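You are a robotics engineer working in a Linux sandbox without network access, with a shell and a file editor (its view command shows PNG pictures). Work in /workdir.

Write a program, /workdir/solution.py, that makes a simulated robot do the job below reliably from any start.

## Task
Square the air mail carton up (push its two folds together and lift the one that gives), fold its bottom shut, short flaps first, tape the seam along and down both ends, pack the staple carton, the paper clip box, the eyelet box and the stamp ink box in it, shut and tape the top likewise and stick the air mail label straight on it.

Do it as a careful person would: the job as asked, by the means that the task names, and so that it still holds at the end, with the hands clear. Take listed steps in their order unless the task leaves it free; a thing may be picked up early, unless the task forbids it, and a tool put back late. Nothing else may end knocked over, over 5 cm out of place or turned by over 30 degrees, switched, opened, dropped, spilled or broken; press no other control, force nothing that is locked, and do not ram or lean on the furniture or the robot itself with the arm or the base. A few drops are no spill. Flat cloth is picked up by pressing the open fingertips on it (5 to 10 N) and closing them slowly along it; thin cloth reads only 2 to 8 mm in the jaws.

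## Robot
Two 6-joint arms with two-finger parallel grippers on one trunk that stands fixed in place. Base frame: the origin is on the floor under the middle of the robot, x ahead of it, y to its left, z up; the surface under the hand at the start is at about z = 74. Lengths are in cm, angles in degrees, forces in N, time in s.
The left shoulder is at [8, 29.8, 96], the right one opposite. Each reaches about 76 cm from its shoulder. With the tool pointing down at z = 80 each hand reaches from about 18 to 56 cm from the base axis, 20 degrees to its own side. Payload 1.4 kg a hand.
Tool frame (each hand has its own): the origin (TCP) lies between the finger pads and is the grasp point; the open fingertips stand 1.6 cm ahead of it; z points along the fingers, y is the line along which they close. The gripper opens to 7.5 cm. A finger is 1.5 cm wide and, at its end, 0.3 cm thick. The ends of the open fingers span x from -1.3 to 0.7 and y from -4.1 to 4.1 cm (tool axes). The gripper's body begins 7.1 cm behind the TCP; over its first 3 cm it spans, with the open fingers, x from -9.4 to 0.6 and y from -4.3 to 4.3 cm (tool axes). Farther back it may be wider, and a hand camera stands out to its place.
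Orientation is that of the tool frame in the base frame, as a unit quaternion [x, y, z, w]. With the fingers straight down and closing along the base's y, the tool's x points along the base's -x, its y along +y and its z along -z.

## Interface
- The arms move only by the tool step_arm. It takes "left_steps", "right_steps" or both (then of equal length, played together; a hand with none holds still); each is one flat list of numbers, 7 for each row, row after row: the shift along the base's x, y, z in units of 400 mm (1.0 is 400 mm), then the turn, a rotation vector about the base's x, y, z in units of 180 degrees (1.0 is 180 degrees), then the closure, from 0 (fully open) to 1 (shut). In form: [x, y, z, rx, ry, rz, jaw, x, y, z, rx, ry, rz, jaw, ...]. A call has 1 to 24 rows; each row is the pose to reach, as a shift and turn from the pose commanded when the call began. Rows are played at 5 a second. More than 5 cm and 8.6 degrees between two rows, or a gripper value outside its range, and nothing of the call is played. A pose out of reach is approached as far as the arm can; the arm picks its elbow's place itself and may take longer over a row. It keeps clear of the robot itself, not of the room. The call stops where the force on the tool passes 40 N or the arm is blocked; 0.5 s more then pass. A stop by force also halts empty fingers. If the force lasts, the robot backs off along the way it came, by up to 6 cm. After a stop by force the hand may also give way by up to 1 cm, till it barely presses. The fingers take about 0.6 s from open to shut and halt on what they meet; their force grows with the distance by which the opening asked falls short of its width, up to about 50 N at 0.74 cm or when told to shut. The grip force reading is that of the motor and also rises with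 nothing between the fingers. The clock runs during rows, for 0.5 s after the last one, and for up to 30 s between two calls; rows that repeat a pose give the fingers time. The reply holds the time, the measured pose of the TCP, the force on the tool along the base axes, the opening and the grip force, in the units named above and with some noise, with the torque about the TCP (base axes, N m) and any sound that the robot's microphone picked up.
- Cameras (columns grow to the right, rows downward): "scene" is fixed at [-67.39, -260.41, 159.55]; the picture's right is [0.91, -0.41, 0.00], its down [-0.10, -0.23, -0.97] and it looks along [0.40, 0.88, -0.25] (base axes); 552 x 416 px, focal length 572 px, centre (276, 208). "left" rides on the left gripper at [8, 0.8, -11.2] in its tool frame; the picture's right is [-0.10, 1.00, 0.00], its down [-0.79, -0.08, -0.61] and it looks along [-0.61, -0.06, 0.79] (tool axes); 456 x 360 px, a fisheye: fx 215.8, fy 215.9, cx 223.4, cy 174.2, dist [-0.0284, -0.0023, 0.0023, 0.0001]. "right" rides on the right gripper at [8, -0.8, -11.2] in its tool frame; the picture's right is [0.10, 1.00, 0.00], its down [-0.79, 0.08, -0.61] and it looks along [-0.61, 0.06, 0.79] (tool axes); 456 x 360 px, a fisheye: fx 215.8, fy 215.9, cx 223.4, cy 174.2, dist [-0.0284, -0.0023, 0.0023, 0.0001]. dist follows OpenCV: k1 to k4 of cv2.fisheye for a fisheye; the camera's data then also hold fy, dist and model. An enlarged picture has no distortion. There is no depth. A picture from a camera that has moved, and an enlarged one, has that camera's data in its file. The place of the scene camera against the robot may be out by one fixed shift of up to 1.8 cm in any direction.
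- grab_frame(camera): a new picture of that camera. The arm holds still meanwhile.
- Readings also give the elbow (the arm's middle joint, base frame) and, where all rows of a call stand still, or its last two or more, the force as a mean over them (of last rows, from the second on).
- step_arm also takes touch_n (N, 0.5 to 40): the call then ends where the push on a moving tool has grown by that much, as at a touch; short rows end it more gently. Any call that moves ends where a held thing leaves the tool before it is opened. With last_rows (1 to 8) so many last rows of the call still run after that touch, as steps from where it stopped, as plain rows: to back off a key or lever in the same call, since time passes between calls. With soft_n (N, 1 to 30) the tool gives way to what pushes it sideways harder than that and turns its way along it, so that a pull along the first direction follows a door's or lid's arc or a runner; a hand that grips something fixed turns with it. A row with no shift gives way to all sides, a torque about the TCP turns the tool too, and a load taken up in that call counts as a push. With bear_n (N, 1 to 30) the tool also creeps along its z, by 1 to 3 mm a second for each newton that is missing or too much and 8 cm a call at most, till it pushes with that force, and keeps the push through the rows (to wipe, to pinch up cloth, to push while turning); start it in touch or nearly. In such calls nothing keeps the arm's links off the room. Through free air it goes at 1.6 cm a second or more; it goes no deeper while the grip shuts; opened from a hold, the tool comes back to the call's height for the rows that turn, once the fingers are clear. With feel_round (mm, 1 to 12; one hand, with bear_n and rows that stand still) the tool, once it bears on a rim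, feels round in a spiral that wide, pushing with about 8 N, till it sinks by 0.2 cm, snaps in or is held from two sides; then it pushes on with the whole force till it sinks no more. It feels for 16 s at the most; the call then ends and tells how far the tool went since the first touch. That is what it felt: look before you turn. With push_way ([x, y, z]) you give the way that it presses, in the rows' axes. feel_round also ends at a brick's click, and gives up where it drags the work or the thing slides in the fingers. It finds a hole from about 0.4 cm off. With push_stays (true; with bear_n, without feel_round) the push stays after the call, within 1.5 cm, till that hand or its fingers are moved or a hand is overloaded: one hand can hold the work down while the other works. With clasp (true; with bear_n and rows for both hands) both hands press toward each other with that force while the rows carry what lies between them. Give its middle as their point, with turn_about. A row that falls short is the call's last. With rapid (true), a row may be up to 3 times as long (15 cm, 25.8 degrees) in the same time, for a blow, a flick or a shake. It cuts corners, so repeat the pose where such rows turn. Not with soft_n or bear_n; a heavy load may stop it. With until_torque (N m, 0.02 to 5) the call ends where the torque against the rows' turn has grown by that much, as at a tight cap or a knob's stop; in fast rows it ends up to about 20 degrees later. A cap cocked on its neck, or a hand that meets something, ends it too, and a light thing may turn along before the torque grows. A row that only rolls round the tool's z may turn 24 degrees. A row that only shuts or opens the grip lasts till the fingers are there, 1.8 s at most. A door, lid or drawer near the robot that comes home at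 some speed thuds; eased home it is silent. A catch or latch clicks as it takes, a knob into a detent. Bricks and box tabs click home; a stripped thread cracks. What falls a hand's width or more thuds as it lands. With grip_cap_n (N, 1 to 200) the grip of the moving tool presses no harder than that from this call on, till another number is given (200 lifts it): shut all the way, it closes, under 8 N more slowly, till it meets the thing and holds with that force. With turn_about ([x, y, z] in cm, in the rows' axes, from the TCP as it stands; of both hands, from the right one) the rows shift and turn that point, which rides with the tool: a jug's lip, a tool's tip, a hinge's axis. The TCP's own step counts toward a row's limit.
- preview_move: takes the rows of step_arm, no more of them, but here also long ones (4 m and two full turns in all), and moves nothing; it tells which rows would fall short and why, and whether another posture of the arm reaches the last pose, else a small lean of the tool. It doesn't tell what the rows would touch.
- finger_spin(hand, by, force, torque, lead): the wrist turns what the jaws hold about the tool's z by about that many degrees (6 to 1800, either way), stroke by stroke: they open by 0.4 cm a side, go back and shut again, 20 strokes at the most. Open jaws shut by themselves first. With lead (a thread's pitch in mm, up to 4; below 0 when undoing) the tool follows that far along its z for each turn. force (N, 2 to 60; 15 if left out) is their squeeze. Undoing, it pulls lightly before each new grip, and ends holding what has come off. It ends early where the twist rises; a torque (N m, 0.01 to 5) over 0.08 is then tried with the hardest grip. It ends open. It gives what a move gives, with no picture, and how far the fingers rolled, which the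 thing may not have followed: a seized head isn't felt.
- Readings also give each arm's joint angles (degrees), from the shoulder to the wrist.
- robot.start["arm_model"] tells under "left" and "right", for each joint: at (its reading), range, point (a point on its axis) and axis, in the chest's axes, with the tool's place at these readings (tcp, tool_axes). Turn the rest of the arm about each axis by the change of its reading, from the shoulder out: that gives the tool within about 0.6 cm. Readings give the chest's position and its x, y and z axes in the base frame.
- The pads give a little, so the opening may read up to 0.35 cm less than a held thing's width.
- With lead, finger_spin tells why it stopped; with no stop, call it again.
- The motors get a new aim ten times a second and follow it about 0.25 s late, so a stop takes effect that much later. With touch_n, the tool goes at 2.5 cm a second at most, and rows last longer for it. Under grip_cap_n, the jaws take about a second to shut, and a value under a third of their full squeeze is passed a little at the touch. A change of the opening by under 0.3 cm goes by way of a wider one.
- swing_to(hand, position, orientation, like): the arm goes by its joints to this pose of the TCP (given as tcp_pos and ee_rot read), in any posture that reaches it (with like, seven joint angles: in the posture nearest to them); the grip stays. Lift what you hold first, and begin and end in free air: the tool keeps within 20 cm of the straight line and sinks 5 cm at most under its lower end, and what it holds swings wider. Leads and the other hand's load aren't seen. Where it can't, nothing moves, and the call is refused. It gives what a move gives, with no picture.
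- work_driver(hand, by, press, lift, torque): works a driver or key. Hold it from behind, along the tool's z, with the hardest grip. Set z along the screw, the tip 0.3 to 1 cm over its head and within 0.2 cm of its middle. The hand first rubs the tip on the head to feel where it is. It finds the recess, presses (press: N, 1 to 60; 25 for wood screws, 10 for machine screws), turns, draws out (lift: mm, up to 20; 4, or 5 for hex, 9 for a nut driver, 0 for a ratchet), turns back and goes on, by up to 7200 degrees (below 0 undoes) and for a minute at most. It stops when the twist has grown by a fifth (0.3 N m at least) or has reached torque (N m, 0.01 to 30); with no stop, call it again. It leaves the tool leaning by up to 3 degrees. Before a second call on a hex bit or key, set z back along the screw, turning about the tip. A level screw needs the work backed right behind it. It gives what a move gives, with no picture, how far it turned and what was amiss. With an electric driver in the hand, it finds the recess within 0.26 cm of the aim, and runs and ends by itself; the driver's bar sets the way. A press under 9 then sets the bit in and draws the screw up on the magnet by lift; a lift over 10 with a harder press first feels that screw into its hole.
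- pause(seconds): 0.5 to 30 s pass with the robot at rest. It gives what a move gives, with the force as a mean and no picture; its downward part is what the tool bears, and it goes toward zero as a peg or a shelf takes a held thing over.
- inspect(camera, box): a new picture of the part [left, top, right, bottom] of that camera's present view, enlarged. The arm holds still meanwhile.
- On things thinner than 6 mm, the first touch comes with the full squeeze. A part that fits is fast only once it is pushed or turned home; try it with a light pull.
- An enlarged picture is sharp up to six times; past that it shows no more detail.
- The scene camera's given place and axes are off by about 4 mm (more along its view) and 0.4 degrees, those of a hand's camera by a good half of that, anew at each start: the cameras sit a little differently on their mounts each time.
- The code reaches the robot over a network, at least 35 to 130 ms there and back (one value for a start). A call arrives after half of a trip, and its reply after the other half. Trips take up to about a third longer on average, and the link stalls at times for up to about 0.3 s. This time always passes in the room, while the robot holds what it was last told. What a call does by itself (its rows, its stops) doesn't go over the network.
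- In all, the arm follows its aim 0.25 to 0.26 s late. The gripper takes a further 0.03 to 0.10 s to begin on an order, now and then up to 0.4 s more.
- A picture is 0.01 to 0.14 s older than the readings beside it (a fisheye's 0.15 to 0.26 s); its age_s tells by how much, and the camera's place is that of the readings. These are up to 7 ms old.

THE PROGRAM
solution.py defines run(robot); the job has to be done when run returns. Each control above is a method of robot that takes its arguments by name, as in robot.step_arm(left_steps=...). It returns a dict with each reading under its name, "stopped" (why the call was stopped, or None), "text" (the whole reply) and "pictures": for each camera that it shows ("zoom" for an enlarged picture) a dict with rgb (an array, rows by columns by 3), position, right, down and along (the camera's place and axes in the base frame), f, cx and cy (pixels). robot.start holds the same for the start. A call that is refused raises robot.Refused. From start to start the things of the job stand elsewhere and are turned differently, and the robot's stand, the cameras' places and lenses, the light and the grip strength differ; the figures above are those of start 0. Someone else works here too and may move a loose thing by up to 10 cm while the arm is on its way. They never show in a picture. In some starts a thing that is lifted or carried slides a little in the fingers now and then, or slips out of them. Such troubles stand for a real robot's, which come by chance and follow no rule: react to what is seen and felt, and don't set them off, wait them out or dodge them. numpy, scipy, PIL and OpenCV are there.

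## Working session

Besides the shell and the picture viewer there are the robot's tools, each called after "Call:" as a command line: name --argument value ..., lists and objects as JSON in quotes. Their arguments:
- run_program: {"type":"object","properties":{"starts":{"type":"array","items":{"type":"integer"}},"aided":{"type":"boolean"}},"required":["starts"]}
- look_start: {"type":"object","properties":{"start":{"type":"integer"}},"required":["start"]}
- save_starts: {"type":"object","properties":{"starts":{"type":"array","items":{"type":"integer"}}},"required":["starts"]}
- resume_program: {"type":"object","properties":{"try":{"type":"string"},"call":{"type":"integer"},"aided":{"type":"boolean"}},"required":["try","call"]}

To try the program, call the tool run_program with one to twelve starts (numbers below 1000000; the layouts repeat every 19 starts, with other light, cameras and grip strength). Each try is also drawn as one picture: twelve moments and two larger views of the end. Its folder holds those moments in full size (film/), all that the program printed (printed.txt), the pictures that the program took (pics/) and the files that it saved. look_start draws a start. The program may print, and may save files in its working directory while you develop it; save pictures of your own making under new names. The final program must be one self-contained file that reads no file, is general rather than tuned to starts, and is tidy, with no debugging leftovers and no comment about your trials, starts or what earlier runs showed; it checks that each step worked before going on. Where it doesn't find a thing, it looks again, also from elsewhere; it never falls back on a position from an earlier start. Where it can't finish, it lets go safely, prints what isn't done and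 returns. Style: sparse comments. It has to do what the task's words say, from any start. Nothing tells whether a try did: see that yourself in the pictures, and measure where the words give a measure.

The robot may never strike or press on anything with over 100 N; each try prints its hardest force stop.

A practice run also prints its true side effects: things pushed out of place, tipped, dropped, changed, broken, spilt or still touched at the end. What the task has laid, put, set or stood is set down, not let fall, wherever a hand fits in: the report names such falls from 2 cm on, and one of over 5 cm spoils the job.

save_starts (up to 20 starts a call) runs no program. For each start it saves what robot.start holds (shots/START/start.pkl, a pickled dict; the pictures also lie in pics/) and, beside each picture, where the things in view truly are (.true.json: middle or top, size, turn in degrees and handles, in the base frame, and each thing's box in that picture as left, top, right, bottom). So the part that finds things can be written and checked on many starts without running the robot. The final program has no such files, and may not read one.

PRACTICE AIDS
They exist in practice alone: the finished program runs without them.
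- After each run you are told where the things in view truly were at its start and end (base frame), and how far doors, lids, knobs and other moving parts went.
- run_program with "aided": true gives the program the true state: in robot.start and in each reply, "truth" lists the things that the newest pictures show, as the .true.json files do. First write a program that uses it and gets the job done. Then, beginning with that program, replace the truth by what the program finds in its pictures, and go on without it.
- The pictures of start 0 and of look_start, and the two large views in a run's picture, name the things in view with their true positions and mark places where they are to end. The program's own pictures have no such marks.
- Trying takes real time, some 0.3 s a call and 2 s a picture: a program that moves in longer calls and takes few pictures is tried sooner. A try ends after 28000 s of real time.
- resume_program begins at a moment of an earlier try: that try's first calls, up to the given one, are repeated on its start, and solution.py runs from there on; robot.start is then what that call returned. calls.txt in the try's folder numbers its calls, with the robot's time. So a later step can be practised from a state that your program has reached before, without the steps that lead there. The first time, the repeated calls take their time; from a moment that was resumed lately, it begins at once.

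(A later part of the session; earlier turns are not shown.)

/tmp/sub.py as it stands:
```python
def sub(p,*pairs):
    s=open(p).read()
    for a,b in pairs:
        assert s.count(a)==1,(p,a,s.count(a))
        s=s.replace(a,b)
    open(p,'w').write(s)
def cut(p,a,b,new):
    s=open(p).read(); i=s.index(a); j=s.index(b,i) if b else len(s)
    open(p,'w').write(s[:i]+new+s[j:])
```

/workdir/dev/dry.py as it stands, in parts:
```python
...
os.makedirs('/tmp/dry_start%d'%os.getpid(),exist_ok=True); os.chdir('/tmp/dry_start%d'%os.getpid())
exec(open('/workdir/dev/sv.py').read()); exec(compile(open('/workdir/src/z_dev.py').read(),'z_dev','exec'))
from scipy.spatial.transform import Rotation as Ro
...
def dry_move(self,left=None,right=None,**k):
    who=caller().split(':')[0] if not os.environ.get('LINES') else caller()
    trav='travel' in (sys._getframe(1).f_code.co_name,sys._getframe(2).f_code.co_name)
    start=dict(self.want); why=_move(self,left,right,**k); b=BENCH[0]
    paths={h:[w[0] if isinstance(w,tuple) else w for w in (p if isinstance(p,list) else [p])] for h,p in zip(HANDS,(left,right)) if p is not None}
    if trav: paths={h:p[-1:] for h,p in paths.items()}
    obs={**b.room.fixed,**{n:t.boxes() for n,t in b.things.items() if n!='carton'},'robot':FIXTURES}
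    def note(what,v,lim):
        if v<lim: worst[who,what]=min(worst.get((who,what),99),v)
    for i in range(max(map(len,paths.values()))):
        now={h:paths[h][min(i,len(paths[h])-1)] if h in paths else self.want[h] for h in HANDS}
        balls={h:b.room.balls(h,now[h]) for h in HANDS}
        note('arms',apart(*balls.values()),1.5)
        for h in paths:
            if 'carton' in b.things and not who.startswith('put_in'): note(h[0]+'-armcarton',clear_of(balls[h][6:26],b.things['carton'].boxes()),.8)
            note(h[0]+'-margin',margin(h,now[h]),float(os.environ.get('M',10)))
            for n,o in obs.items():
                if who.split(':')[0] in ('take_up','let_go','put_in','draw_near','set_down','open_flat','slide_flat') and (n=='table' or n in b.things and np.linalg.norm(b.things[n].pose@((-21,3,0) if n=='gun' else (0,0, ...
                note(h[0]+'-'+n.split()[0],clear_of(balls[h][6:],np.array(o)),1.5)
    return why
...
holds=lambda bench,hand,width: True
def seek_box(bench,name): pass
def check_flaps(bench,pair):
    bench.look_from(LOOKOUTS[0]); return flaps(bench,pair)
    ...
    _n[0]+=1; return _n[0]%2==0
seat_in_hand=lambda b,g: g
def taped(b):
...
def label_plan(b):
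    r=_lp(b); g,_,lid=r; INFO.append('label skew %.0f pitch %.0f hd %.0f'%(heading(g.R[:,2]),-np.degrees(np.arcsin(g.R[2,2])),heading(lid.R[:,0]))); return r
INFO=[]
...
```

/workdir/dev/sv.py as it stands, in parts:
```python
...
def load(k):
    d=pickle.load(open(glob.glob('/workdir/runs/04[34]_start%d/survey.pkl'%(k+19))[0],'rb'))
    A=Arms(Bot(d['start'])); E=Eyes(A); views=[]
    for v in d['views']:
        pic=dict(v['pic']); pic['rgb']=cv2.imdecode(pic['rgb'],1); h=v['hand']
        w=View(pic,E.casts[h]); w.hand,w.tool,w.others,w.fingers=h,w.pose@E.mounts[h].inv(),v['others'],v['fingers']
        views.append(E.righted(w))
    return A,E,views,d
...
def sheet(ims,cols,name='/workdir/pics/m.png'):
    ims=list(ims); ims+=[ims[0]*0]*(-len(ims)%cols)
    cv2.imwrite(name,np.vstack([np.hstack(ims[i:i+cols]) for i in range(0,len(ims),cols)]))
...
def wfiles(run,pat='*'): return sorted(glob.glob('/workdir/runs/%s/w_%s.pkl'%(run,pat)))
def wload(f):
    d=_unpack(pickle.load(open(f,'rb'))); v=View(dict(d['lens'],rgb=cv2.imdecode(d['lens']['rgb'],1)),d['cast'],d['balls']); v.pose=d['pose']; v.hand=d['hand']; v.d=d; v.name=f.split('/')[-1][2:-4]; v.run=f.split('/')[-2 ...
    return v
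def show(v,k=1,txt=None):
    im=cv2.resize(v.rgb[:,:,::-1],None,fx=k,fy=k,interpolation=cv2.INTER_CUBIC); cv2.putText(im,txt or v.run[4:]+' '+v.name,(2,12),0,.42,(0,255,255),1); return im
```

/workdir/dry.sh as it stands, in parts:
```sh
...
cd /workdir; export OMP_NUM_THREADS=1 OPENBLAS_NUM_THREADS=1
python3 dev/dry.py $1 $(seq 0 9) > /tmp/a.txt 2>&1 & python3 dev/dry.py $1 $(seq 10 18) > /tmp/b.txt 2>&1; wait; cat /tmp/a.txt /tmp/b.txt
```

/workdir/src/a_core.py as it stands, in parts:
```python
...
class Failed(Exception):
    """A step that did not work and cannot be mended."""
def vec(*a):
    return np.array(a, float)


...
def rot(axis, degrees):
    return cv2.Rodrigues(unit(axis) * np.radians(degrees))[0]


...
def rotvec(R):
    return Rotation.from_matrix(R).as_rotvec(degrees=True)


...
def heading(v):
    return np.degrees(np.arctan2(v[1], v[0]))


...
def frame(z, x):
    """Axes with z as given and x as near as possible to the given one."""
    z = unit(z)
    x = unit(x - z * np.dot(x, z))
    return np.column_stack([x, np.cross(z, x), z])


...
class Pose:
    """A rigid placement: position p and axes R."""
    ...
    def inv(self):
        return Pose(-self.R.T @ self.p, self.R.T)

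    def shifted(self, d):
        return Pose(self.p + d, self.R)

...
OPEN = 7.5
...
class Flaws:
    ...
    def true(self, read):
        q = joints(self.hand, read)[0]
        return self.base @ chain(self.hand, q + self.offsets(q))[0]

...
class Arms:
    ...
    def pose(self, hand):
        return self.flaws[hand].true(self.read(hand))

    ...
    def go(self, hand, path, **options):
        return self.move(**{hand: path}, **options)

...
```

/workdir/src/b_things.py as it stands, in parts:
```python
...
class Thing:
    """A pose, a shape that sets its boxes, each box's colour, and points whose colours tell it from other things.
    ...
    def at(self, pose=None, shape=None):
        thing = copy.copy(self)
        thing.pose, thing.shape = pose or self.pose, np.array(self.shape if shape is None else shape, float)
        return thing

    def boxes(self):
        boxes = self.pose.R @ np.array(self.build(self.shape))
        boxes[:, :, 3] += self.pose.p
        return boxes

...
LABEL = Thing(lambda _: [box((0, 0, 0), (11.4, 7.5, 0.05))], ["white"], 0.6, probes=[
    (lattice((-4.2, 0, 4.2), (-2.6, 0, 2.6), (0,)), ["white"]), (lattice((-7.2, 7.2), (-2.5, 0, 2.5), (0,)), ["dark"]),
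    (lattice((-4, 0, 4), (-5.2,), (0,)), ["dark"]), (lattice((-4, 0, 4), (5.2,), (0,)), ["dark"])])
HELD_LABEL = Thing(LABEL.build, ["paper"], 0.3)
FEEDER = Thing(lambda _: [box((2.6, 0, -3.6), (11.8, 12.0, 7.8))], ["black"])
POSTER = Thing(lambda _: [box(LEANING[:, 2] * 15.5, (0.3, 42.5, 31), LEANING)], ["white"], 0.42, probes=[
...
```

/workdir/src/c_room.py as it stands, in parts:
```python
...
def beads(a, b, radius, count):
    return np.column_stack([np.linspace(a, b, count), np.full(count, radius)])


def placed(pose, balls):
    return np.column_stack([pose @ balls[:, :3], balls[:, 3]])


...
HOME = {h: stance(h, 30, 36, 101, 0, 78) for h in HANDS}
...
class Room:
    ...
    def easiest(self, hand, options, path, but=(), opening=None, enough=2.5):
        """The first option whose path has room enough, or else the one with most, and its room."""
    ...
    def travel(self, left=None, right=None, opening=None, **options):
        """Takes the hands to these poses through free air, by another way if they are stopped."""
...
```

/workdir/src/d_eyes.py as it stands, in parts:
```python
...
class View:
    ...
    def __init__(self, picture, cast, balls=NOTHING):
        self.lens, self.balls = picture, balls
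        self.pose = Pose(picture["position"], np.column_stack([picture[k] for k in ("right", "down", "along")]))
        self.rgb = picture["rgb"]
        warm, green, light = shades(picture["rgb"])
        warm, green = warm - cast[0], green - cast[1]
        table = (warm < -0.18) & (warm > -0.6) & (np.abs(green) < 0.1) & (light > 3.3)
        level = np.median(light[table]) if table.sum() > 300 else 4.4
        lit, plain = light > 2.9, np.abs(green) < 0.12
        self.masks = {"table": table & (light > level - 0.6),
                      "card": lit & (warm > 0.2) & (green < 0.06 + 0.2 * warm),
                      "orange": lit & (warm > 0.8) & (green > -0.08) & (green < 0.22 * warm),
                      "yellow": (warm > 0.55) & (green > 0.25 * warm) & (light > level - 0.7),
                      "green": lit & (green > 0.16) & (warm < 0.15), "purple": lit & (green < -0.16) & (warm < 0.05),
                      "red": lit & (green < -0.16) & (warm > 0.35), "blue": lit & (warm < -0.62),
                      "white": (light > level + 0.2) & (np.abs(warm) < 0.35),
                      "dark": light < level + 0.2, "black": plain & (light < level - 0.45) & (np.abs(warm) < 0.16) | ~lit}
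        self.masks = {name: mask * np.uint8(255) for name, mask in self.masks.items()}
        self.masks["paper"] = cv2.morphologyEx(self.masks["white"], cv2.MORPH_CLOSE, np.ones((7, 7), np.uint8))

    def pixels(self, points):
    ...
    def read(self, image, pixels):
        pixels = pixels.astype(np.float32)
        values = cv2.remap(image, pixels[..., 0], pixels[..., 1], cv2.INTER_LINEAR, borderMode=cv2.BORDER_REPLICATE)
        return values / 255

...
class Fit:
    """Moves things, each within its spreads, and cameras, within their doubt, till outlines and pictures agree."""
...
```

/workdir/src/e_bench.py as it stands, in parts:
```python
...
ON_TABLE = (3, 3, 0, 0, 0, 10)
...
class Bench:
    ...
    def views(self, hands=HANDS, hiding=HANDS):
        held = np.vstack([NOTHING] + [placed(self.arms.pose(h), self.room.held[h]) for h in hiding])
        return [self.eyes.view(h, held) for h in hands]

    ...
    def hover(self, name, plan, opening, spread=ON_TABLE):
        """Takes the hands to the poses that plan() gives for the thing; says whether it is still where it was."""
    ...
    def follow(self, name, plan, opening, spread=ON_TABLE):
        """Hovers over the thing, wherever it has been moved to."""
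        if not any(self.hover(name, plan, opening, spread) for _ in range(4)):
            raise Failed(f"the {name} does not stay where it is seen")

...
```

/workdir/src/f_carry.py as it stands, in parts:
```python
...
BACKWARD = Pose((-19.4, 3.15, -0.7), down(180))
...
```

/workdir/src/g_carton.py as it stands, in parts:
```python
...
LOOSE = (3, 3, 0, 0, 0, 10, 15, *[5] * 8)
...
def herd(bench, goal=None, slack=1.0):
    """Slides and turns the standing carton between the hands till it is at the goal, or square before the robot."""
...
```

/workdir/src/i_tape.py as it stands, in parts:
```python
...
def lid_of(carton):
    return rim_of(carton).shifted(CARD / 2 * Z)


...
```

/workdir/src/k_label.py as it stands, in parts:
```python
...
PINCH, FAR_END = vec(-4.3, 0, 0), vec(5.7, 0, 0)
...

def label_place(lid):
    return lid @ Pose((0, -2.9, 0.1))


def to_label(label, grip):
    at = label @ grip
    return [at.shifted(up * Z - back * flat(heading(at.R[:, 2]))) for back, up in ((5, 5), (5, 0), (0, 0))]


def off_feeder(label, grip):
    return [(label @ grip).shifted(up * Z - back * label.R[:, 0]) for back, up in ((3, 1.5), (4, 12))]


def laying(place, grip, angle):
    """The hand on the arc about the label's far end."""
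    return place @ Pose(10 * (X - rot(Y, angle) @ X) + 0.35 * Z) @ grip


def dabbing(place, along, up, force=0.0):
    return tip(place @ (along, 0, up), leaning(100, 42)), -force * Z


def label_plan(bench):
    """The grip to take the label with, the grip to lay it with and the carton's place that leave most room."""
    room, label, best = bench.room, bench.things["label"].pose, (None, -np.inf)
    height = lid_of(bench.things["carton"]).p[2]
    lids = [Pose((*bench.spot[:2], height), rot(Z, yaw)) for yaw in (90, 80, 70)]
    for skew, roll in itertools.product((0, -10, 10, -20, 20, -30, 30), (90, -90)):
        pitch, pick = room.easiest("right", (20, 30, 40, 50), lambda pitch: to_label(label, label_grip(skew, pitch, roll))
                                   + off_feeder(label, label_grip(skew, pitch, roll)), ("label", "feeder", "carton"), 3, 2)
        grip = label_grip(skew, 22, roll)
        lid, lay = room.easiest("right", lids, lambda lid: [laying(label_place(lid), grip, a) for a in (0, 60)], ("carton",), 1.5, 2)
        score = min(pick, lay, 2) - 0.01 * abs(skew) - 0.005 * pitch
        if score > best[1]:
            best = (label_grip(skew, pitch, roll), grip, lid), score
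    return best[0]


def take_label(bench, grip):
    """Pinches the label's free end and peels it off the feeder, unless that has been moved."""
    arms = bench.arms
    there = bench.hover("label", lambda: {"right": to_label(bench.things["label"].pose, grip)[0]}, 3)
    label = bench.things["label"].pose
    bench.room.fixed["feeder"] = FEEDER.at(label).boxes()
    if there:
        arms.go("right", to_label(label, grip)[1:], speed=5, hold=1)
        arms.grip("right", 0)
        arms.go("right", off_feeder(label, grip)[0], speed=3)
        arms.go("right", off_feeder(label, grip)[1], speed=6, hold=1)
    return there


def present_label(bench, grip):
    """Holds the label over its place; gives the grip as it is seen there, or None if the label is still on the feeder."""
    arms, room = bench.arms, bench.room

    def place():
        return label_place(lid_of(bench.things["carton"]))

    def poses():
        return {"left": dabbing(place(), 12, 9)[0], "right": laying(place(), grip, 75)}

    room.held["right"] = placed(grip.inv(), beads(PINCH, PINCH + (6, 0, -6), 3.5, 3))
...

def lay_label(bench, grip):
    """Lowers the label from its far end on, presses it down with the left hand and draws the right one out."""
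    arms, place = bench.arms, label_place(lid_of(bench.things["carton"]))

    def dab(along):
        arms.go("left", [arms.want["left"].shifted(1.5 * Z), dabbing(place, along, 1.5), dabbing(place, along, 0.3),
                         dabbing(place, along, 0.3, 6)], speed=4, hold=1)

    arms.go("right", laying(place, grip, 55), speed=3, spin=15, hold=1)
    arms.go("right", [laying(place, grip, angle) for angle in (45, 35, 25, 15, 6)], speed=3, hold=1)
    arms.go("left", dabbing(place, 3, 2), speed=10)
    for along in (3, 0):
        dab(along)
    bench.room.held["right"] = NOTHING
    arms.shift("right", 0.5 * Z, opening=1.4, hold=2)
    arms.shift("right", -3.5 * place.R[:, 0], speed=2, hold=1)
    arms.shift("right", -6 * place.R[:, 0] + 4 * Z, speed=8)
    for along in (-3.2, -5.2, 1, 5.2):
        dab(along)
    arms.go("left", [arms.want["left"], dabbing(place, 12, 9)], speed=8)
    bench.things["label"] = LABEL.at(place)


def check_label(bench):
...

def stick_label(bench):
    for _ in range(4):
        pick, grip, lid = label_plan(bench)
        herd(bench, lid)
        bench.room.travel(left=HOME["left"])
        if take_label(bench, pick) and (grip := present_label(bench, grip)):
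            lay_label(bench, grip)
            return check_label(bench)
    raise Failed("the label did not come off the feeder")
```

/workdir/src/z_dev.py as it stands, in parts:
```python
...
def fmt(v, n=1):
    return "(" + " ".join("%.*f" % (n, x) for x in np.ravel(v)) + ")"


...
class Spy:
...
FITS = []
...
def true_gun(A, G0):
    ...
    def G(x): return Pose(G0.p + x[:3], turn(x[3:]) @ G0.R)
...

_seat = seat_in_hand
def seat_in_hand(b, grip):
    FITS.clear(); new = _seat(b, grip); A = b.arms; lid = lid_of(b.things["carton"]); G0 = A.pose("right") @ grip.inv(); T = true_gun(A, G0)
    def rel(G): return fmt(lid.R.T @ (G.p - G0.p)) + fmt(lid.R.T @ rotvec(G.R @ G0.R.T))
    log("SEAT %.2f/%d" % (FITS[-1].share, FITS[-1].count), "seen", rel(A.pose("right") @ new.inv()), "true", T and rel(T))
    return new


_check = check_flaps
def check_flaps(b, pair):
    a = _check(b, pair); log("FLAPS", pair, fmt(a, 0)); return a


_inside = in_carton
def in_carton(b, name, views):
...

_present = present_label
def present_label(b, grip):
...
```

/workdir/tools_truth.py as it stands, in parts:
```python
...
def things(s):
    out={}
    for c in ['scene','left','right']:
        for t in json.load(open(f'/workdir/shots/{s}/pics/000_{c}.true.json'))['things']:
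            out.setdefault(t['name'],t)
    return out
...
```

```bash
cd /workdir && for s in 59 64 65 67 68 70 71 72 74; do echo "-- $s"; grep -E "take_label:(7|8|9)|HELD" runs/048_start$s/log.txt | cut -c1-95; grep -A1 "take_label:3" runs/048_start$s/log.txt | grep SEE | cut -c1-100;  grep "SEE label" runs/048_start$s/log.txt | tail -1 | cut -c1-120; done; cat > /tmp/t.py <<'EOF'
exec(open('/workdir/dev/sv.py').read())
ims=[]
for s in (72,64,70,59):
    for f in wfiles('048_start%d'%s,'*take_label_r')[-1:]+wfiles('048_start%d'%s,'*present_label_r')[:1]+wfiles('048_start%d'%s,'*present_label_l')[1:2]:
        ims.append(show(wload(f),1))
sheet(ims,3)
EOF
python3 /tmp/t.py
```

```text
-- 59
[525] take_label:7 | r (45.1 -44.4 81.5) e(0.0 0.1 0.0) F(-1 1 1) w3.0  bt=90 lt=90 lw=87 rb=90
[526] take_label:8 | r (45.6 -44.6 83.0) e(0.5 -0.2 1.5) r(1 -3 0) F(-4 -0 5) w0.0  bt=90 lb=90
[527] take_label:9 | r (42.1 -44.8 83.0) e(-0.1 0.1 -0.0) F(2 -1 -1) w0.0  bt=90 lb=90 lt=90 lw
HELD LABEL 0.90/157 0.37/19 (-0.0 -0.0 -5.0)
[524] SEE label (49.3 -43.5 81.5) hd 9  0.83/38 ERR(-0.2 -0.4 -0.0)(-0.0 0.0 1.4)
[551] SEE label (45.7 1.9 84.6) hd 73  0.88/36 ERR(-0.3 0.1 0.1)(0.0 0.0 1.6)
-- 64
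[418] take_label:7 | r (53.8 -39.9 81.6) e(-0.1 -0.0 0.1) F(-1 1 1) w3.0  bt=90 lt=90 lw=88 rt=
[419] take_label:8 | r (55.0 -40.0 83.4) e(1.0 -0.1 1.8) r(0 -3 -0) F(-3 -0 4) w0.0  bt=90 lt=9
[420] take_label:9 | r (51.1 -39.3 82.8) e(0.2 -0.0 -0.2) F(2 0 -2) w0.0  bt=90 lt=90 lw=88 rt=
HELD LABEL 0.21/4 (0.0 0.0 0.0)
[417] SEE label (58.1 -40.5 81.5) hd -11  0.79/31 ERR(0.1 -0.8 -0.0)(-0.0 0.0 1.8)
[447] SEE label (45.1 1.2 84.6) hd 69  0.77/33 ERR(-0.2 -0.4 0.1)(0.0 -0.0 0.7)
-- 65
[405] take_label:7 | r (61.7 -43.4 81.7) e(-0.1 0.1 0.2) F(-2 2 0) w3.0  bt=90 ft=90 lb=90 lt=9
[406] take_label:8 | r (62.0 -43.4 82.5) e(0.2 -0.0 1.0) F(-2 1 2) w0.0  bt=90 ft=90 lb=90 lt=9
[407] take_label:9 | r (59.2 -45.1 82.4) e(-0.1 -0.0 -0.6) F(2 -1 -0) w0.0  bt=90 ft=90 lb=90 l
HELD LABEL 0.93/159 0.54/28 (0.0 0.0 0.0)
[404] SEE label (65.3 -40.9 81.5) hd 33  0.90/37 ERR(-0.3 -0.4 -0.0)(0.0 -0.0 -0.6)
[431] SEE label (45.4 1.3 84.6) hd 78  0.93/38 ERR(-0.2 0.0 0.1)(-0.0 -0.0 0.3)
-- 67
[426] take_label:7 | r (59.2 -40.7 81.8) e(-0.0 -0.2 0.3) F(-1 -1 1) w3.0  bt=90 lt=90 lw=87 rb
[427] take_label:8 | r (59.5 -40.7 82.2) e(0.2 -0.2 0.7) F(-3 -0 2) w0.0  bt=90 lt=90 lw=87 rb=
[428] take_label:9 | r (56.2 -40.6 83.0) e(0.0 -0.0 -0.0) F(2 0 -1) w0.0  bt=90 lt=90 lw=87 rb=
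HELD LABEL 0.88/156 0.44/23 (0.0 -0.0 -4.4)
[425] SEE label (63.5 -40.3 81.5) hd 0  0.93/38 ERR(0.0 -0.3 -0.0)(-0.0 -0.0 0.4)
[452] SEE label (46.4 1.3 84.6) hd 76  0.90/35 ERR(-0.2 0.0 0.1)(-0.0 -0.0 1.6)
-- 68
[426] take_label:7 | r (39.1 -51.1 81.6) e(0.0 -0.2 0.1) F(-1 1 1) w3.0  bt=90 ft=90 lb=90 lt=9
[427] take_label:8 | r (39.3 -51.2 82.6) e(0.2 -0.2 1.0) F(-3 1 4) w0.0  bt=90 ft=90 lb=90 lt=9
[428] take_label:9 | r (36.4 -50.9 83.2) e(0.3 0.1 0.2) F(2 0 -1) w0.0  bt=90 ft=90 lb=90 lt=92
HELD LABEL 0.77/140 0.37/19 (0.0 0.0 0.0)
[425] SEE label (43.4 -50.7 81.5) hd 0  0.86/36 ERR(-0.1 -0.7 -0.0)(0.0 0.0 0.4)
[453] SEE label (45.4 1.2 84.6) hd 77  0.81/34 ERR(-0.1 -0.2 0.1)(-0.0 0.0 -0.4)
-- 70
[409] take_label:7 | r (53.0 -46.7 81.6) e(0.0 -0.1 0.1) F(-1 1 1) w3.0  bt=90 ft=90 lb=90 lt=9
[410] take_label:8 | r (53.2 -46.8 82.3) e(0.2 -0.2 0.8) F(-2 -0 2) w0.0  bt=90 ft=90 lb=90 lt=
[411] take_label:9 | r (50.2 -47.2 82.7) e(0.2 0.2 -0.3) F(4 -0 -2) w0.0  bt=90 ft=90 lb=90 lt=
HELD LABEL 0.00/0 (0.0 0.0 0.0)
[408] SEE label (57.1 -45.3 81.5) hd 15  0.88/35 ERR(0.2 -0.4 -0.0)(0.0 0.0 -0.7)
[438] SEE label (45.1 1.3 84.6) hd 78  0.84/36 ERR(-0.1 0.0 0.1)(-0.0 -0.0 0.3)
-- 71
[436] take_label:7 | r (65.9 -31.3 81.9) e(0.3 0.2 0.4) F(-1 1 -0) w3.0  fb=90 ft=90 lt=90 lw=8
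[437] take_label:8 | r (66.1 -31.3 82.3) e(0.5 0.2 0.8) F(-3 0 2) w0.0  ft=90 lt=90 lw=87 rb=90
[438] take_label:9 | r (63.2 -30.5 83.0) e(0.4 -0.1 0.0) F(1 -0 -0) w0.0  fb=90 ft=90 lt=90 lw=
HELD LABEL 0.88/164 0.59/24 (0.0 0.0 0.0)
[435] SEE label (69.7 -32.8 81.5) hd -21  0.90/38 ERR(-0.0 -0.1 -0.0)(-0.0 -0.0 0.4)
[462] SEE label (46.5 1.1 84.6) hd 77  0.92/35 ERR(-0.3 0.1 0.1)(0.0 0.0 0.1)
-- 72
[425] take_label:7 | r (37.3 -47.8 81.4) e(-0.3 -0.0 -0.1) F(-3 1 0) w3.0  bt=90 ft=90 lb=90 lt
[426] take_label:8 | r (37.1 -47.5 81.2) e(-0.5 0.2 -0.3) F(-5 0 2) w0.0  bt=90 ft=90 lb=90 lt=
[427] take_label:9 | r (34.9 -46.5 83.0) e(-0.0 0.0 -0.0) F(1 -0 0) w0.0  bt=90 lb=90 lt=90 lw=
HELD LABEL 0.71/12 (0.0 0.0 0.0)
[424] SEE label (41.6 -49.2 81.5) hd -23  0.66/27 ERR(-0.2 -0.4 -0.0)(0.0 0.0 0.0)
[463] SEE label (45.8 0.4 84.6) hd 68 UNSURE 0.23/36 0.21/33 0.25/38 0.20/32 ERR(3.9 49.3 3.1)(0.0 0.0 90.6)
-- 74
[576] take_label:7 | r (49.0 -50.5 81.2) e(-0.4 0.9 -0.3) F(-1 0 -0) w3.0  bt=90 ft=90 lb=90 lt
[577] take_label:8 | r (49.2 -50.5 82.5) e(-0.3 1.0 0.9) r(1 -3 -0) F(-3 1 3) w0.0  bt=90 ft=90
[578] take_label:9 | r (46.9 -51.9 82.9) e(0.1 1.0 -0.2) F(3 0 -1) w0.0  bb=90 bt=90 ft=90 lb=9
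HELD LABEL 0.94/153 0.53/27 (-0.0 0.0 -3.5)
[575] SEE label (53.1 -49.2 81.5) hd 29  0.80/33 ERR(0.2 -0.5 0.0)(0.0 -0.0 -1.9)
[603] SEE label (46.4 1.3 84.6) hd 76  0.87/39 ERR(-0.2 -0.1 0.1)(0.0 0.0 0.7)
```

View /workdir/pics/m.png

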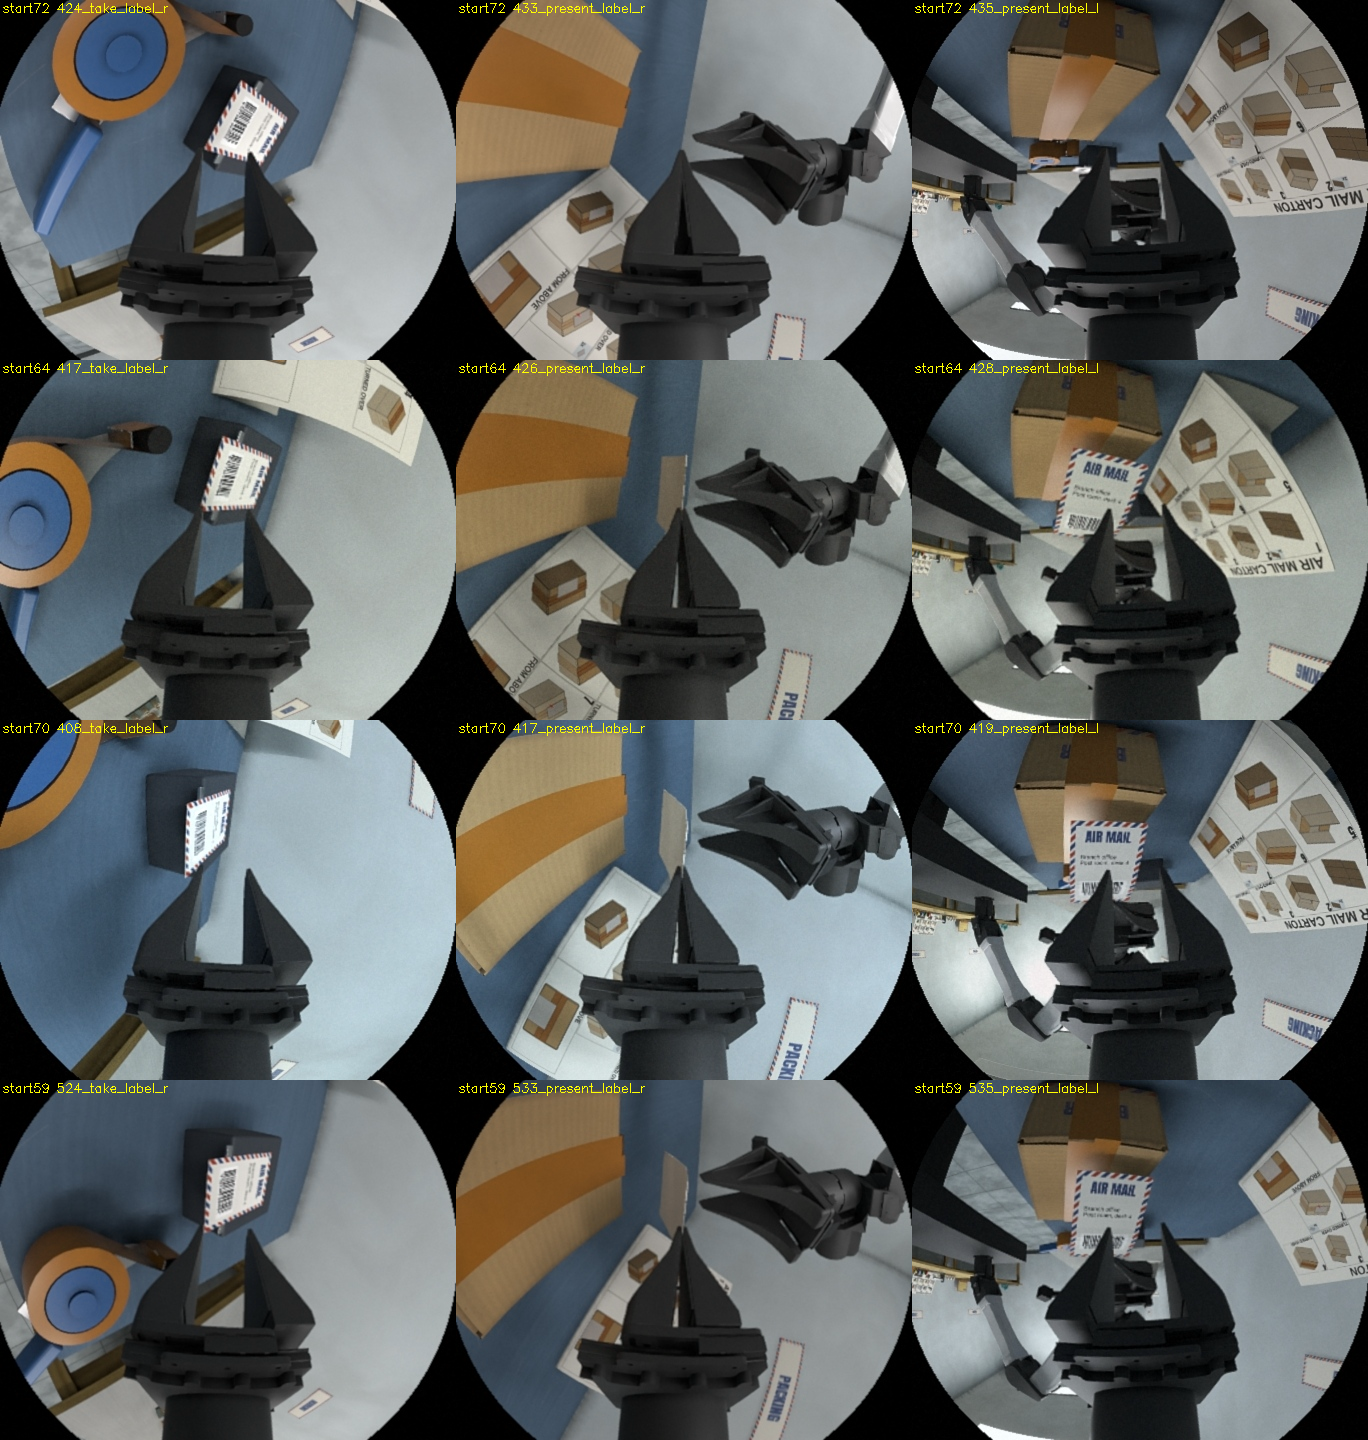

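```bash
cd /workdir && cat > /tmp/t.py <<'EOF'
exec(open('/workdir/dev/sv.py').read())
import re
for d in sorted(glob.glob('/workdir/runs/04[68]_start*')):
    run=d.split('/')[-1]; F=wfiles(run,'*take_label_r')
    if not F: continue
    v=wload(F[-1]); L=v.d['things']['label']; t=v.d['truth']['air mail label']; T=Pose(t['centre'],rot(Z,t['yaw']+90))
    f0=Fit([L],[ON_TABLE],[v]); f=Fit([f0.thing],[(3,3,1.5,0,0,10)],[v],(9,6,4,3,3)); g=Fit([f0.thing],[(3,3,1.5,3,3,10)],[v],(9,6,4,3,3))
    log=open(d+'/log.txt').read(); e=re.findall(r'take_label:[78] \| r \([^)]*\) e(\([^)]*\))',log); H=T.inv()@v.d['hands']['right']
    print(run[-2:],'pitch %.0f skew %.0f cam %s'%(-np.degrees(np.arcsin(H.R[2,2])),heading(H.R[:,2]),np.sign(H.R[1,0])),'%.2f %.2f'%(f0.share,f.share),T.inv()@f0.thing.pose.p,T.inv()@f.thing.pose.p,T.inv()@g.thing.pose.p,e[-2:])
EOF
python3 /tmp/t.py; python3 - <<'EOF'
import json,glob
t=[x for x in json.load(open(glob.glob('/workdir/shots/4/pics/*scene*.true.json')[0])) if 'label' in str(x.get('name',''))] if isinstance(json.load(open(glob.glob('/workdir/shots/4/pics/*scene*.true.json')[0])),list) else json.load(open(glob.glob('/workdir/shots/4/pics/*scene*.true.json')[0]))
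print(str(t)[:900])
EOF
```

```text
38 pitch 30 skew -0 cam 1.0 0.90 0.90 [-0.26 -0.46 -0.  ] [-0.29 -0.43  0.  ] [-0.46 -0.38  0.1 ] ['(-0.1 0.2 -0.2)', '(-0.2 0.3 -0.3)']
39 pitch 51 skew 1 cam 1.0 0.82 0.78 [-0.1  -0.42 -0.  ] [-0.06 -0.42 -0.16] [-0.14 -0.41 -0.06] ['(0.1 0.1 0.1)', '(-0.1 -0.0 -0.0)']
42 pitch 40 skew 11 cam 1.0 0.78 0.76 [-0.16 -0.45 -0.  ] [ 0.16 -0.54 -0.28] [ 0.06 -0.52 -0.23] ['(-0.1 0.2 -0.0)', '(-0.4 -0.0 -0.1)']
54 pitch 21 skew 0 cam 1.0 0.92 0.92 [-0.11 -0.32 -0.  ] [-0.21 -0.26  0.12] [-0.24 -0.25  0.13] ['(-0.0 0.2 -0.4)', '(-0.0 0.1 -0.3)']
59 pitch 40 skew 0 cam 1.0 0.85 0.85 [-0.21 -0.43 -0.  ] [-0.29 -0.39 -0.02] [-0.44 -0.35  0.07] ['(0.0 0.1 0.0)', '(0.5 -0.2 1.5)']
64 pitch 40 skew 20 cam 1.0 0.82 0.82 [ 0.25 -0.73 -0.  ] [ 0.1  -0.7   0.18] [-0.02 -0.69  0.24] ['(-0.1 -0.0 0.1)', '(1.0 -0.1 1.8)']
65 pitch 20 skew 0 cam 1.0 0.93 0.93 [-0.51 -0.18 -0.  ] [-0.81 -0.07  0.34] [-0.83 -0.07  0.36] ['(-0.1 0.1 0.2)', '(0.2 -0.0 1.0)']
67 pitch 20 skew -1 cam 1.0 0.90 0.93 [ 0.02 -0.28 -0.  ] [-0.02 -0.26  0.02] [-0.09 -0.23  0.05] ['(-0.0 -0.2 0.3)', '(0.2 -0.2 0.7)']
68 pitch 30 skew 1 cam 1.0 0.88 0.83 [-0.11 -0.73 -0.  ] [-0.1  -0.74  0.02] [-0.06 -0.78 -0.01] ['(0.0 -0.2 0.1)', '(0.2 -0.2 1.0)']
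70 pitch 20 skew 1 cam 1.0 0.93 0.95 [ 0.04 -0.43 -0.  ] [-0.13 -0.35  0.14] [-0.11 -0.37  0.15] ['(0.0 -0.1 0.1)', '(0.2 -0.2 0.8)']
71 pitch 20 skew 0 cam 1.0 0.90 0.93 [ 0.03 -0.09 -0.  ] [-0.1  -0.06  0.11] [-0.15 -0.02  0.14] ['(0.3 0.2 0.4)', '(0.5 0.2 0.8)']
72 pitch 50 skew 30 cam 1.0 0.76 0.71 [ 0.08 -0.37 -0.  ] [ 0.23 -0.51 -0.18] [-0.07 -0.42  0.01] ['(-0.3 -0.0 -0.1)', '(-0.5 0.2 -0.3)']
74 pitch 30 skew -3 cam 1.0 0.85 0.88 [-0.25 -0.49  0.  ] [-0.53 -0.41  0.24] [-0.18 -0.48  0.03] ['(-0.4 0.9 -0.3)', '(-0.3 1.0 0.9)']
{'time_s': 0.0, 'things': [{'name': 'staple carton', 'centre': [28.8, 49.4, 75.5], 'size': [7.5, 4.5, 3.0], 'yaw': -51.0, 'tilt': 0, 'foot_top_z': [74.0, 77.0], 'box': [122, 194, 160, 215]}, {'name': 'air mail carton inside', 'top': [35.5, 17.0, 81.3], 'size': [19.8, 12.8], 'yaw': -90.0}, {'name': 'paper clip box', 'centre': [38.0, 52.9, 75.2], 'size': [7.0, 5.0, 2.4], 'yaw': 113.0, 'tilt': 0, 'foot_top_z': [74.0, 76.4], 'box': [161, 189, 195, 207]}, {'name': 'eyelet box', 'centre': [51.8, 34.5, 75.4], 'size': [5.5, 4.0, 2.8], 'yaw': 41.0, 'tilt': 0, 'foot_top_z': [74.0, 76.8], 'box': [240, 202, 268, 222]}, {'name': 'stamp ink box', 'centre': [52.1, 46.6, 75.7], 'size': [8.5, 3.4, 3.4], 'yaw': -137.0, 'tilt': 0, 'foot_top_z': [74.0, 77.4], 'box': [225, 186, 255, 209]}, {'name': 'air mail label', 'centre': [53.5, -35.0, 81.5], 'size': [7.6, 11.4, 0.0], 'yaw': -90.0, 'tilt': 0, 'foot_top_z
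```

```bash
cd /workdir && ls runs/046_start38 | grep -v -E "^(w_|v_|s_|cp_)"; grep -n -E -A3 "^PINCH|^def label_grip|^def to_label" runs/046_start38/solution.py 2>/dev/null | head -30; grep -E "take_label" runs/046_start39/log.txt | cut -c1-110;  ls runs/048_start59/film | head -20; sed -n '524,528p' runs/048_start59/calls.txt
```

```text
calls.txt
film
film.png
log.txt
pics
printed.txt
solution.py
1719:PINCH, FAR_END = vec(-4.3, 0, 0), vec(5.7, 0, 0)
1720-
1721-
1722:def label_grip(skew, pitch, roll):
1723-    """The fingertips over and under the label's near end."""
1724-    return Pose(PINCH, rot(Z, skew) @ rot(Y, pitch) @ frame(X, -Z) @ rot(Z, roll)) @ Pose((0, 0, -1.6))
1725-
--
1731:def to_label(label, grip):
1732-    at = label @ grip
1733-    return [at.shifted(up * Z - back * flat(heading(at.R[:, 2]))) for back, up in ((5, 5), (5, 0), (0, 0))]
1734-
[383] ~take_label:2 | r (33.8 -40.4 86.4) e(-0.1 0.1 -0.1) F(0 1 1) w3.0  bt=90 ft=90 lb=90 lt=90 lw=88 rt=92
[385] take_label:5 | r (39.0 -40.6 81.6) e(0.0 0.0 0.1) F(-1 1 1) w3.0  bt=90 ft=90 lb=90 lt=90 lw=88 rt=92
[386] take_label:6 | r (40.5 -41.1 83.2) e(1.3 -0.4 1.7) r(-0 -4 0) F(-4 -0 6) w0.0  bt=90 ft=90 lb=90 lt=90 l
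[387] take_label:7 | r (36.1 -40.5 83.1) e(0.1 0.1 0.1) F(1 -0 -0) w0.0  bt=90 ft=90 lb=90 lt=90 lw=88 rt=92
[388] take_label:8 | r (34.9 -40.7 93.5) e(-0.1 -0.0 -0.0) F(1 0 -0) w0.0  bt=90 ft=90 lb=90 lt=90 lw=88 rt=92
00_0s.png
01_48s.png
02_88s.png
03_126s.png
04_179s.png
05_261s.png
06_364s.png
07_506s.png
08_693s.png
09_816s.png
10_957s.png
11_1103s.png
524 1015.5 s grab_frame
525 1018.5 s step_arm
526 1019.5 s step_arm
527 1021.4 s step_arm
528 1024.0 s step_arm
```

```bash
cd /workdir && python3 - <<'EOF'
exec(open('/tmp/sub.py').read())
p='src/k_label.py'
cut(p,"PINCH, FAR_END","def label_place",'''PEEL = vec(-1.9, 0, 0)


def label_grip(skew, pitch, roll):
    """The fingertips on the label's free end, which is bent up by the pitch about the feeder's edge."""
    return Pose(PEEL, rot(Y, pitch)) @ Pose(-1.9 * X, rot(Z, skew) @ frame(X, -Z) @ rot(Z, roll)) @ Pose(-1.6 * Z)


def label_opening(grip):
    return min(2.2 + 7.6 * abs(grip.R[0, 1]), OPEN)


''')
sub(p,("for back, up in ((5, 5), (5, 0), (0, 0))]","for back, up in ((5, 4), (5, 0), (0, 0))]"),
("((3, 1.5), (4, 12))","((3.5, 0.8), (5, 11))"),
("(X - rot(Y, angle) @ X) + 0.35 * Z)","(X - rot(Y, angle) @ X) - (0.6, 0, 0.35))"))
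cut(p,"def label_plan","def lay_label",'''def label_plan(bench):
    """The grip to take the label with, the grip to lay it with and the carton's place that leave most room."""
    room, label, best = bench.room, bench.things["label"].pose, (None, -np.inf)
    height, obstacles = lid_of(bench.things["carton"]).p[2], room.obstacles(("label", "feeder", "carton"))
    lids = [Pose((*bench.spot[:2], height), rot(Z, yaw)) for yaw in (90, 80, 70)]
    for skew, roll in itertools.product((0, -10, 10, -20, 20, -30, 30), (90, -90)):
        grip = label_grip(skew, 22, roll)
        lid, lay = room.easiest("right", lids, lambda lid: [laying(label_place(lid), grip, a) for a in (0, 60)], ("carton",), 1.5, 2)
        for pitch in (20, 30, 40, 50):
            pick = label_grip(skew, pitch, roll)
            ease = room.ease("right", to_label(label, pick) + off_feeder(label, pick), obstacles, label_opening(pick))
            score = min(ease, lay, 2) - 0.01 * abs(skew) - 0.01 * pitch
            best = max(best, ((pick, grip, lid), score), key=lambda pair: pair[1])
    return best[0]


def take_label(bench, grip):
    """Pinches the label's free end and peels it off; says whether the feeder is then seen bare."""
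    arms = bench.arms
    there = bench.hover("label", lambda: {"right": to_label(bench.things["label"].pose, grip)[0]}, label_opening(grip))
    label = bench.things["label"].pose
    bench.room.fixed["feeder"] = FEEDER.at(label).boxes()
    if not there:
        return False
    arms.go("right", to_label(label, grip)[1:], speed=5, hold=1)
    arms.grip("right", 0)
    arms.go("right", off_feeder(label, grip)[0], speed=3)
    arms.go("right", off_feeder(label, grip)[1], speed=6, hold=1)
    return probed(bench.views(["right"]), label.p[None], label.R, LABEL.probes[:1])[0] < 0.3


def present_label(bench, grip):
    """Holds the label over its place."""
    def poses():
        place = label_place(lid_of(bench.things["carton"]))
        return {"left": dabbing(place, 12, 9)[0], "right": laying(place, grip, 75)}

    bench.room.held["right"] = placed(grip.inv(), beads(2 * PEEL, (2, 0, -6), 3.5, 3))
    bench.room.travel(**poses(), opening={"left": 3.5}, speed=12, spin=25, hold=1)
    bench.follow("carton", poses, None, LOOSE)


''')
cut(p,"def stick_label",None,'''def stick_label(bench):
    for attempt in range(4):
        pick, grip, lid = label_plan(bench)
        herd(bench, lid)
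        bench.room.travel(left=HOME["left"])
        if take_label(bench, pick.shifted(0.25 * attempt * X)):
            present_label(bench, grip)
            lay_label(bench, grip)
            return check_label(bench)
    raise Failed("the label did not come off the feeder")
''')
sub('src/b_things.py',('''HELD_LABEL = Thing(LABEL.build, ["paper"], 0.3)\n''',''))
sub('src/d_eyes.py',('''        self.masks["paper"] = cv2.morphologyEx(self.masks["white"], cv2.MORPH_CLOSE, np.ones((7, 7), np.uint8))\n''',''))
p='src/z_dev.py'
cut(p,"_seat = seat_in_hand","_check = ",'''_seat = seat_in_hand
def seat_in_hand(b):
    FITS.clear(); new = _seat(b); A = b.arms; lid = lid_of(b.things["carton"]); G0 = A.pose("right") @ BACKWARD.inv(); T = true_gun(A, G0); f = max(FITS, key=lambda f: f.share)
    def rel(G): return fmt(lid.R.T @ (G.p - G0.p)) + fmt(lid.R.T @ rotvec(G.R @ G0.R.T))
    log("SEAT %.2f/%d" % (f.share, f.count), fmt(f.thing.shape), "used", new and rel(A.pose("right") @ new.inv()), "true", T and rel(T))
    return new


_sits = sits_well
def sits_well(b, name, grip):
    ok = _sits(b, name, grip); f = FITS[-1]; log("SITS", name, ok, "%.2f/%d" % (f.share, f.count), fmt(f.thing.shape)); return ok


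''')
cut(p,"_present = ","SNAPS = ",'''_probed = probed
def probed(views, spots, R, probes):
    r = _probed(views, spots, R, probes)
    if sys._getframe(1).f_code.co_name == "take_label": log("FEEDER white", fmt(r, 2))
    return r


''')
p='dev/dry.py'
sub(p,("def seek_box(bench,name): pass\n","sits_well=lambda *a: True\nprobed=lambda *a: [0]\n"),("seat_in_hand=lambda b,g: g","seat_in_hand=lambda b: BACKWARD"),
("'put_in','draw_near'","'put_in','drag_box'"),("who.startswith('draw')","who.startswith('drag')"),
("(heading(g.R[:,2]),-np.degrees(np.arcsin(g.R[2,2])),","(np.degrees(np.arcsin(g.R[1,2])),np.degrees(np.arcsin(abs(g.R[0,1]))),"))
EOF
grep -n '"paper"' src/*.py; time FROM=1 ./dry.sh 11 | cut -c1-520
```

```text
0 near 20 spot 42 park (36 -40) 43 t=802 n=434 pics=110 cpu=13 tape(42 2 140) tape(42 2 140) label skew 0 pitch 30 hd 80 
    let_go: l-armcarton 0.1; reach_carton: arms 1.0; spread_long: arms 0.9; take_label: r-label 0.6, r-feeder 0.6; dab: arms -0.4
1 near 18 spot 42 park (34 -52) 25 t=799 n=425 pics=108 cpu=12 tape(42 2 140) tape(42 2 140) label skew 0 pitch 50 hd 80 
    take_up: r-robot -0.6; let_go: l-armcarton 0.1; reach_carton: arms 1.0; spread_long: arms 0.9; take_label: r-label 0.7, r-feeder 1.0; dab: arms -0.4; set_down: r-robot -0.6
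2 near 25 spot 42 park (31 -52) 25 t=817 n=439 pics=110 cpu=13 tape(42 2 140) tape(42 2 140) label skew 0 pitch 40 hd 80 
    set_down: r-feeder 1.0; take_up: l-stamp 1.4, r-feeder 1.0; turn_over: l-margin 9.7; let_go: l-armcarton 0.1; reach_carton: arms 1.0; spread_long: arms 0.9; take_label: r-label 1.0, r-feeder 0.8; dab: arms -0.4
3 near 25 spot 42 park (37 -40) 49 t=821 n=455 pics=116 cpu=15 tape(42 2 140) tape(42 2 140) label skew 0 pitch 20 hd 80 
    let_go: l-armcarton 0.1; reach_carton: arms 1.0; spread_long: arms 0.9; take_label: r-feeder 0.5, r-label 0.3; dab: arms -0.4
4 near 20 spot 42 park (34 -38) 55 t=772 n=419 pics=108 cpu=13 tape(42 2 140) tape(42 2 140) label skew 10 pitch 50 hd 70 
    turn_over: r-feeder 1.2; let_go: l-armcarton 0.1; reach_carton: arms 1.0; spread_long: arms 0.9; take_label: r-label 0.7, r-feeder 0.9; dab: arms -0.5
5 near 16 spot 42 park (36 -38) 43 t=807 n=444 pics=114 cpu=15 tape(42 2 140) tape(42 2 140) label skew -20 pitch 20 hd 70 
    open_flat: r-label 0.7; turn_over: r-feeder 0.8, r-label 0.7; let_go: l-armcarton 0.1; reach_carton: arms 1.0; spread_long: arms 0.9; take_label: r-armcarton -0.8, r-feeder 0.3, r-label 0.2; dab: arms -0.5; lay_label: r-margin 9.3
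6 near 15 spot 36 park (35 -40) 43 t=814 n=450 pics=112 cpu=15 tape(36 2 144) tape(36 2 144) label skew 10 pitch 50 hd 80 
    turn_over: l-table 1.1, r-table 1.1; let_go: l-armcarton 0.0; reach_carton: arms 1.0; spread_long: arms 0.9; fold_long: r-margin 9.4; take_label: r-label 0.7, r-feeder 0.9; dab: arms -0.4
7 near 15 spot 42 park (35 -40) 43 t=797 n=436 pics=110 cpu=14 tape(42 2 140) tape(42 2 140) label skew -20 pitch 20 hd 70 
    let_go: l-armcarton 0.1; reach_carton: arms 1.0; spread_long: arms 0.9; take_label: r-feeder 0.3, r-label 0.2; dab: arms -0.5; lay_label: r-margin 9.3
8 near 20 spot 42 park (36 -40) 43 t=788 n=423 pics=108 cpu=13 tape(42 2 140) tape(42 2 140) label skew 0 pitch 20 hd 80 
    let_go: l-armcarton 0.1; reach_carton: arms 1.0; spread_long: arms 0.9; take_label: r-feeder 0.5, r-label 0.3; dab: arms -0.4
9 near 30 spot 43 park (36 -40) 43 t=833 n=462 pics=114 cpu=14 tape(43 2 140) tape(43 2 140) label skew 0 pitch 20 hd 80 
    let_go: l-armcarton 0.1; reach_carton: arms 1.0; spread_long: arms 0.9; take_label: r-feeder 0.5, r-label 0.3; dab: arms -0.4
10 near 30 spot 43 park (36 -40) 49 t=807 n=446 pics=112 cpu=13 tape(43 2 140) tape(43 2 140) label skew 0 pitch 20 hd 80 
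    let_go: l-armcarton 0.1; reach_carton: arms 1.0; spread_long: arms 0.9; take_label: r-feeder 0.5, r-label 0.3; dab: arms -0.4
11 near 17 spot 42 park (31 -40) 43 t=823 n=448 pics=112 cpu=13 tape(42 2 140) tape(42 2 140) label skew 0 pitch 30 hd 80 
    take_up: r-robot -0.6; let_go: l-armcarton 0.1; reach_carton: arms 1.0; spread_long: arms 0.9; take_label: r-label 0.6, r-feeder 0.6; dab: arms -0.4; set_down: r-robot -0.6
12 near 20 spot 42 park (34 -40) 49 t=805 n=447 pics=112 cpu=13 tape(42 2 140) tape(42 2 140) label skew 0 pitch 40 hd 80 
    set_down: r-label 1.3; let_go: l-armcarton 0.1; reach_carton: arms 1.0; spread_long: arms 0.9; take_label: r-label 1.0, r-feeder 0.8; dab: arms -0.4
13 near 17 spot 42 park (37 -40) 49 t=787 n=431 pics=110 cpu=14 tape(42 2 140) tape(42 2 140) label skew 0 pitch 20 hd 80 
    take_up: l-stamp 1.4; let_go: l-armcarton 0.1; reach_carton: arms 1.0; spread_long: arms 0.9; take_label: r-feeder 0.5, r-label 0.3; dab: arms -0.4
14 near 25 spot 42 park (37 -40) 49 t=789 n=433 pics=116 cpu=14 tape(42 2 140) tape(42 2 140) label skew 0 pitch 20 hd 80 
    take_up: l-stamp 1.1; let_go: l-armcarton 0.1; reach_carton: arms 1.0; spread_long: arms 0.9; take_label: r-feeder 0.5, r-label 0.3; dab: arms -0.4
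15 near 16 spot 42 park (28 -40) 55 t=801 n=448 pics=112 cpu=14 tape(42 2 140) tape(42 2 140) label skew 20 pitch 40 hd 70 
    let_go: l-armcarton 0.1; reach_carton: arms 1.0; spread_long: arms 0.9; take_label: r-label 0.8, r-feeder 0.6; dab: arms -0.5
16 near 25 spot 42 park (37 -40) 49 t=814 n=451 pics=114 cpu=14 tape(42 2 140) tape(42 2 140) label skew 0 pitch 20 hd 80 
    let_go: l-armcarton 0.1; reach_carton: arms 1.0; spread_long: arms 0.9; take_label: r-feeder 0.5, r-label 0.3; dab: arms -0.4
17 near 20 spot 42 park (36 -40) 49 t=824 n=462 pics=120 cpu=15 tape(42 2 140) tape(42 2 140) label skew 0 pitch 30 hd 80 
    let_go: l-armcarton 0.1; reach_carton: arms 1.0; spread_long: arms 0.9; take_label: r-label 0.6, r-feeder 0.6; dab: arms -0.4
18 near 25 spot 42 park (37 -40) 49 t=824 n=459 pics=114 cpu=14 tape(42 2 140) tape(42 2 140) label skew 10 pitch 50 hd 70 
    take_up: r-label 1.3; let_go: l-armcarton 0.1; reach_carton: arms 1.0; spread_long: arms 0.9; take_label: r-label 0.7, r-feeder 0.9; dab: arms -0.5
real	2m19.810s
user	4m24.246s
sys	0m0.243s
```

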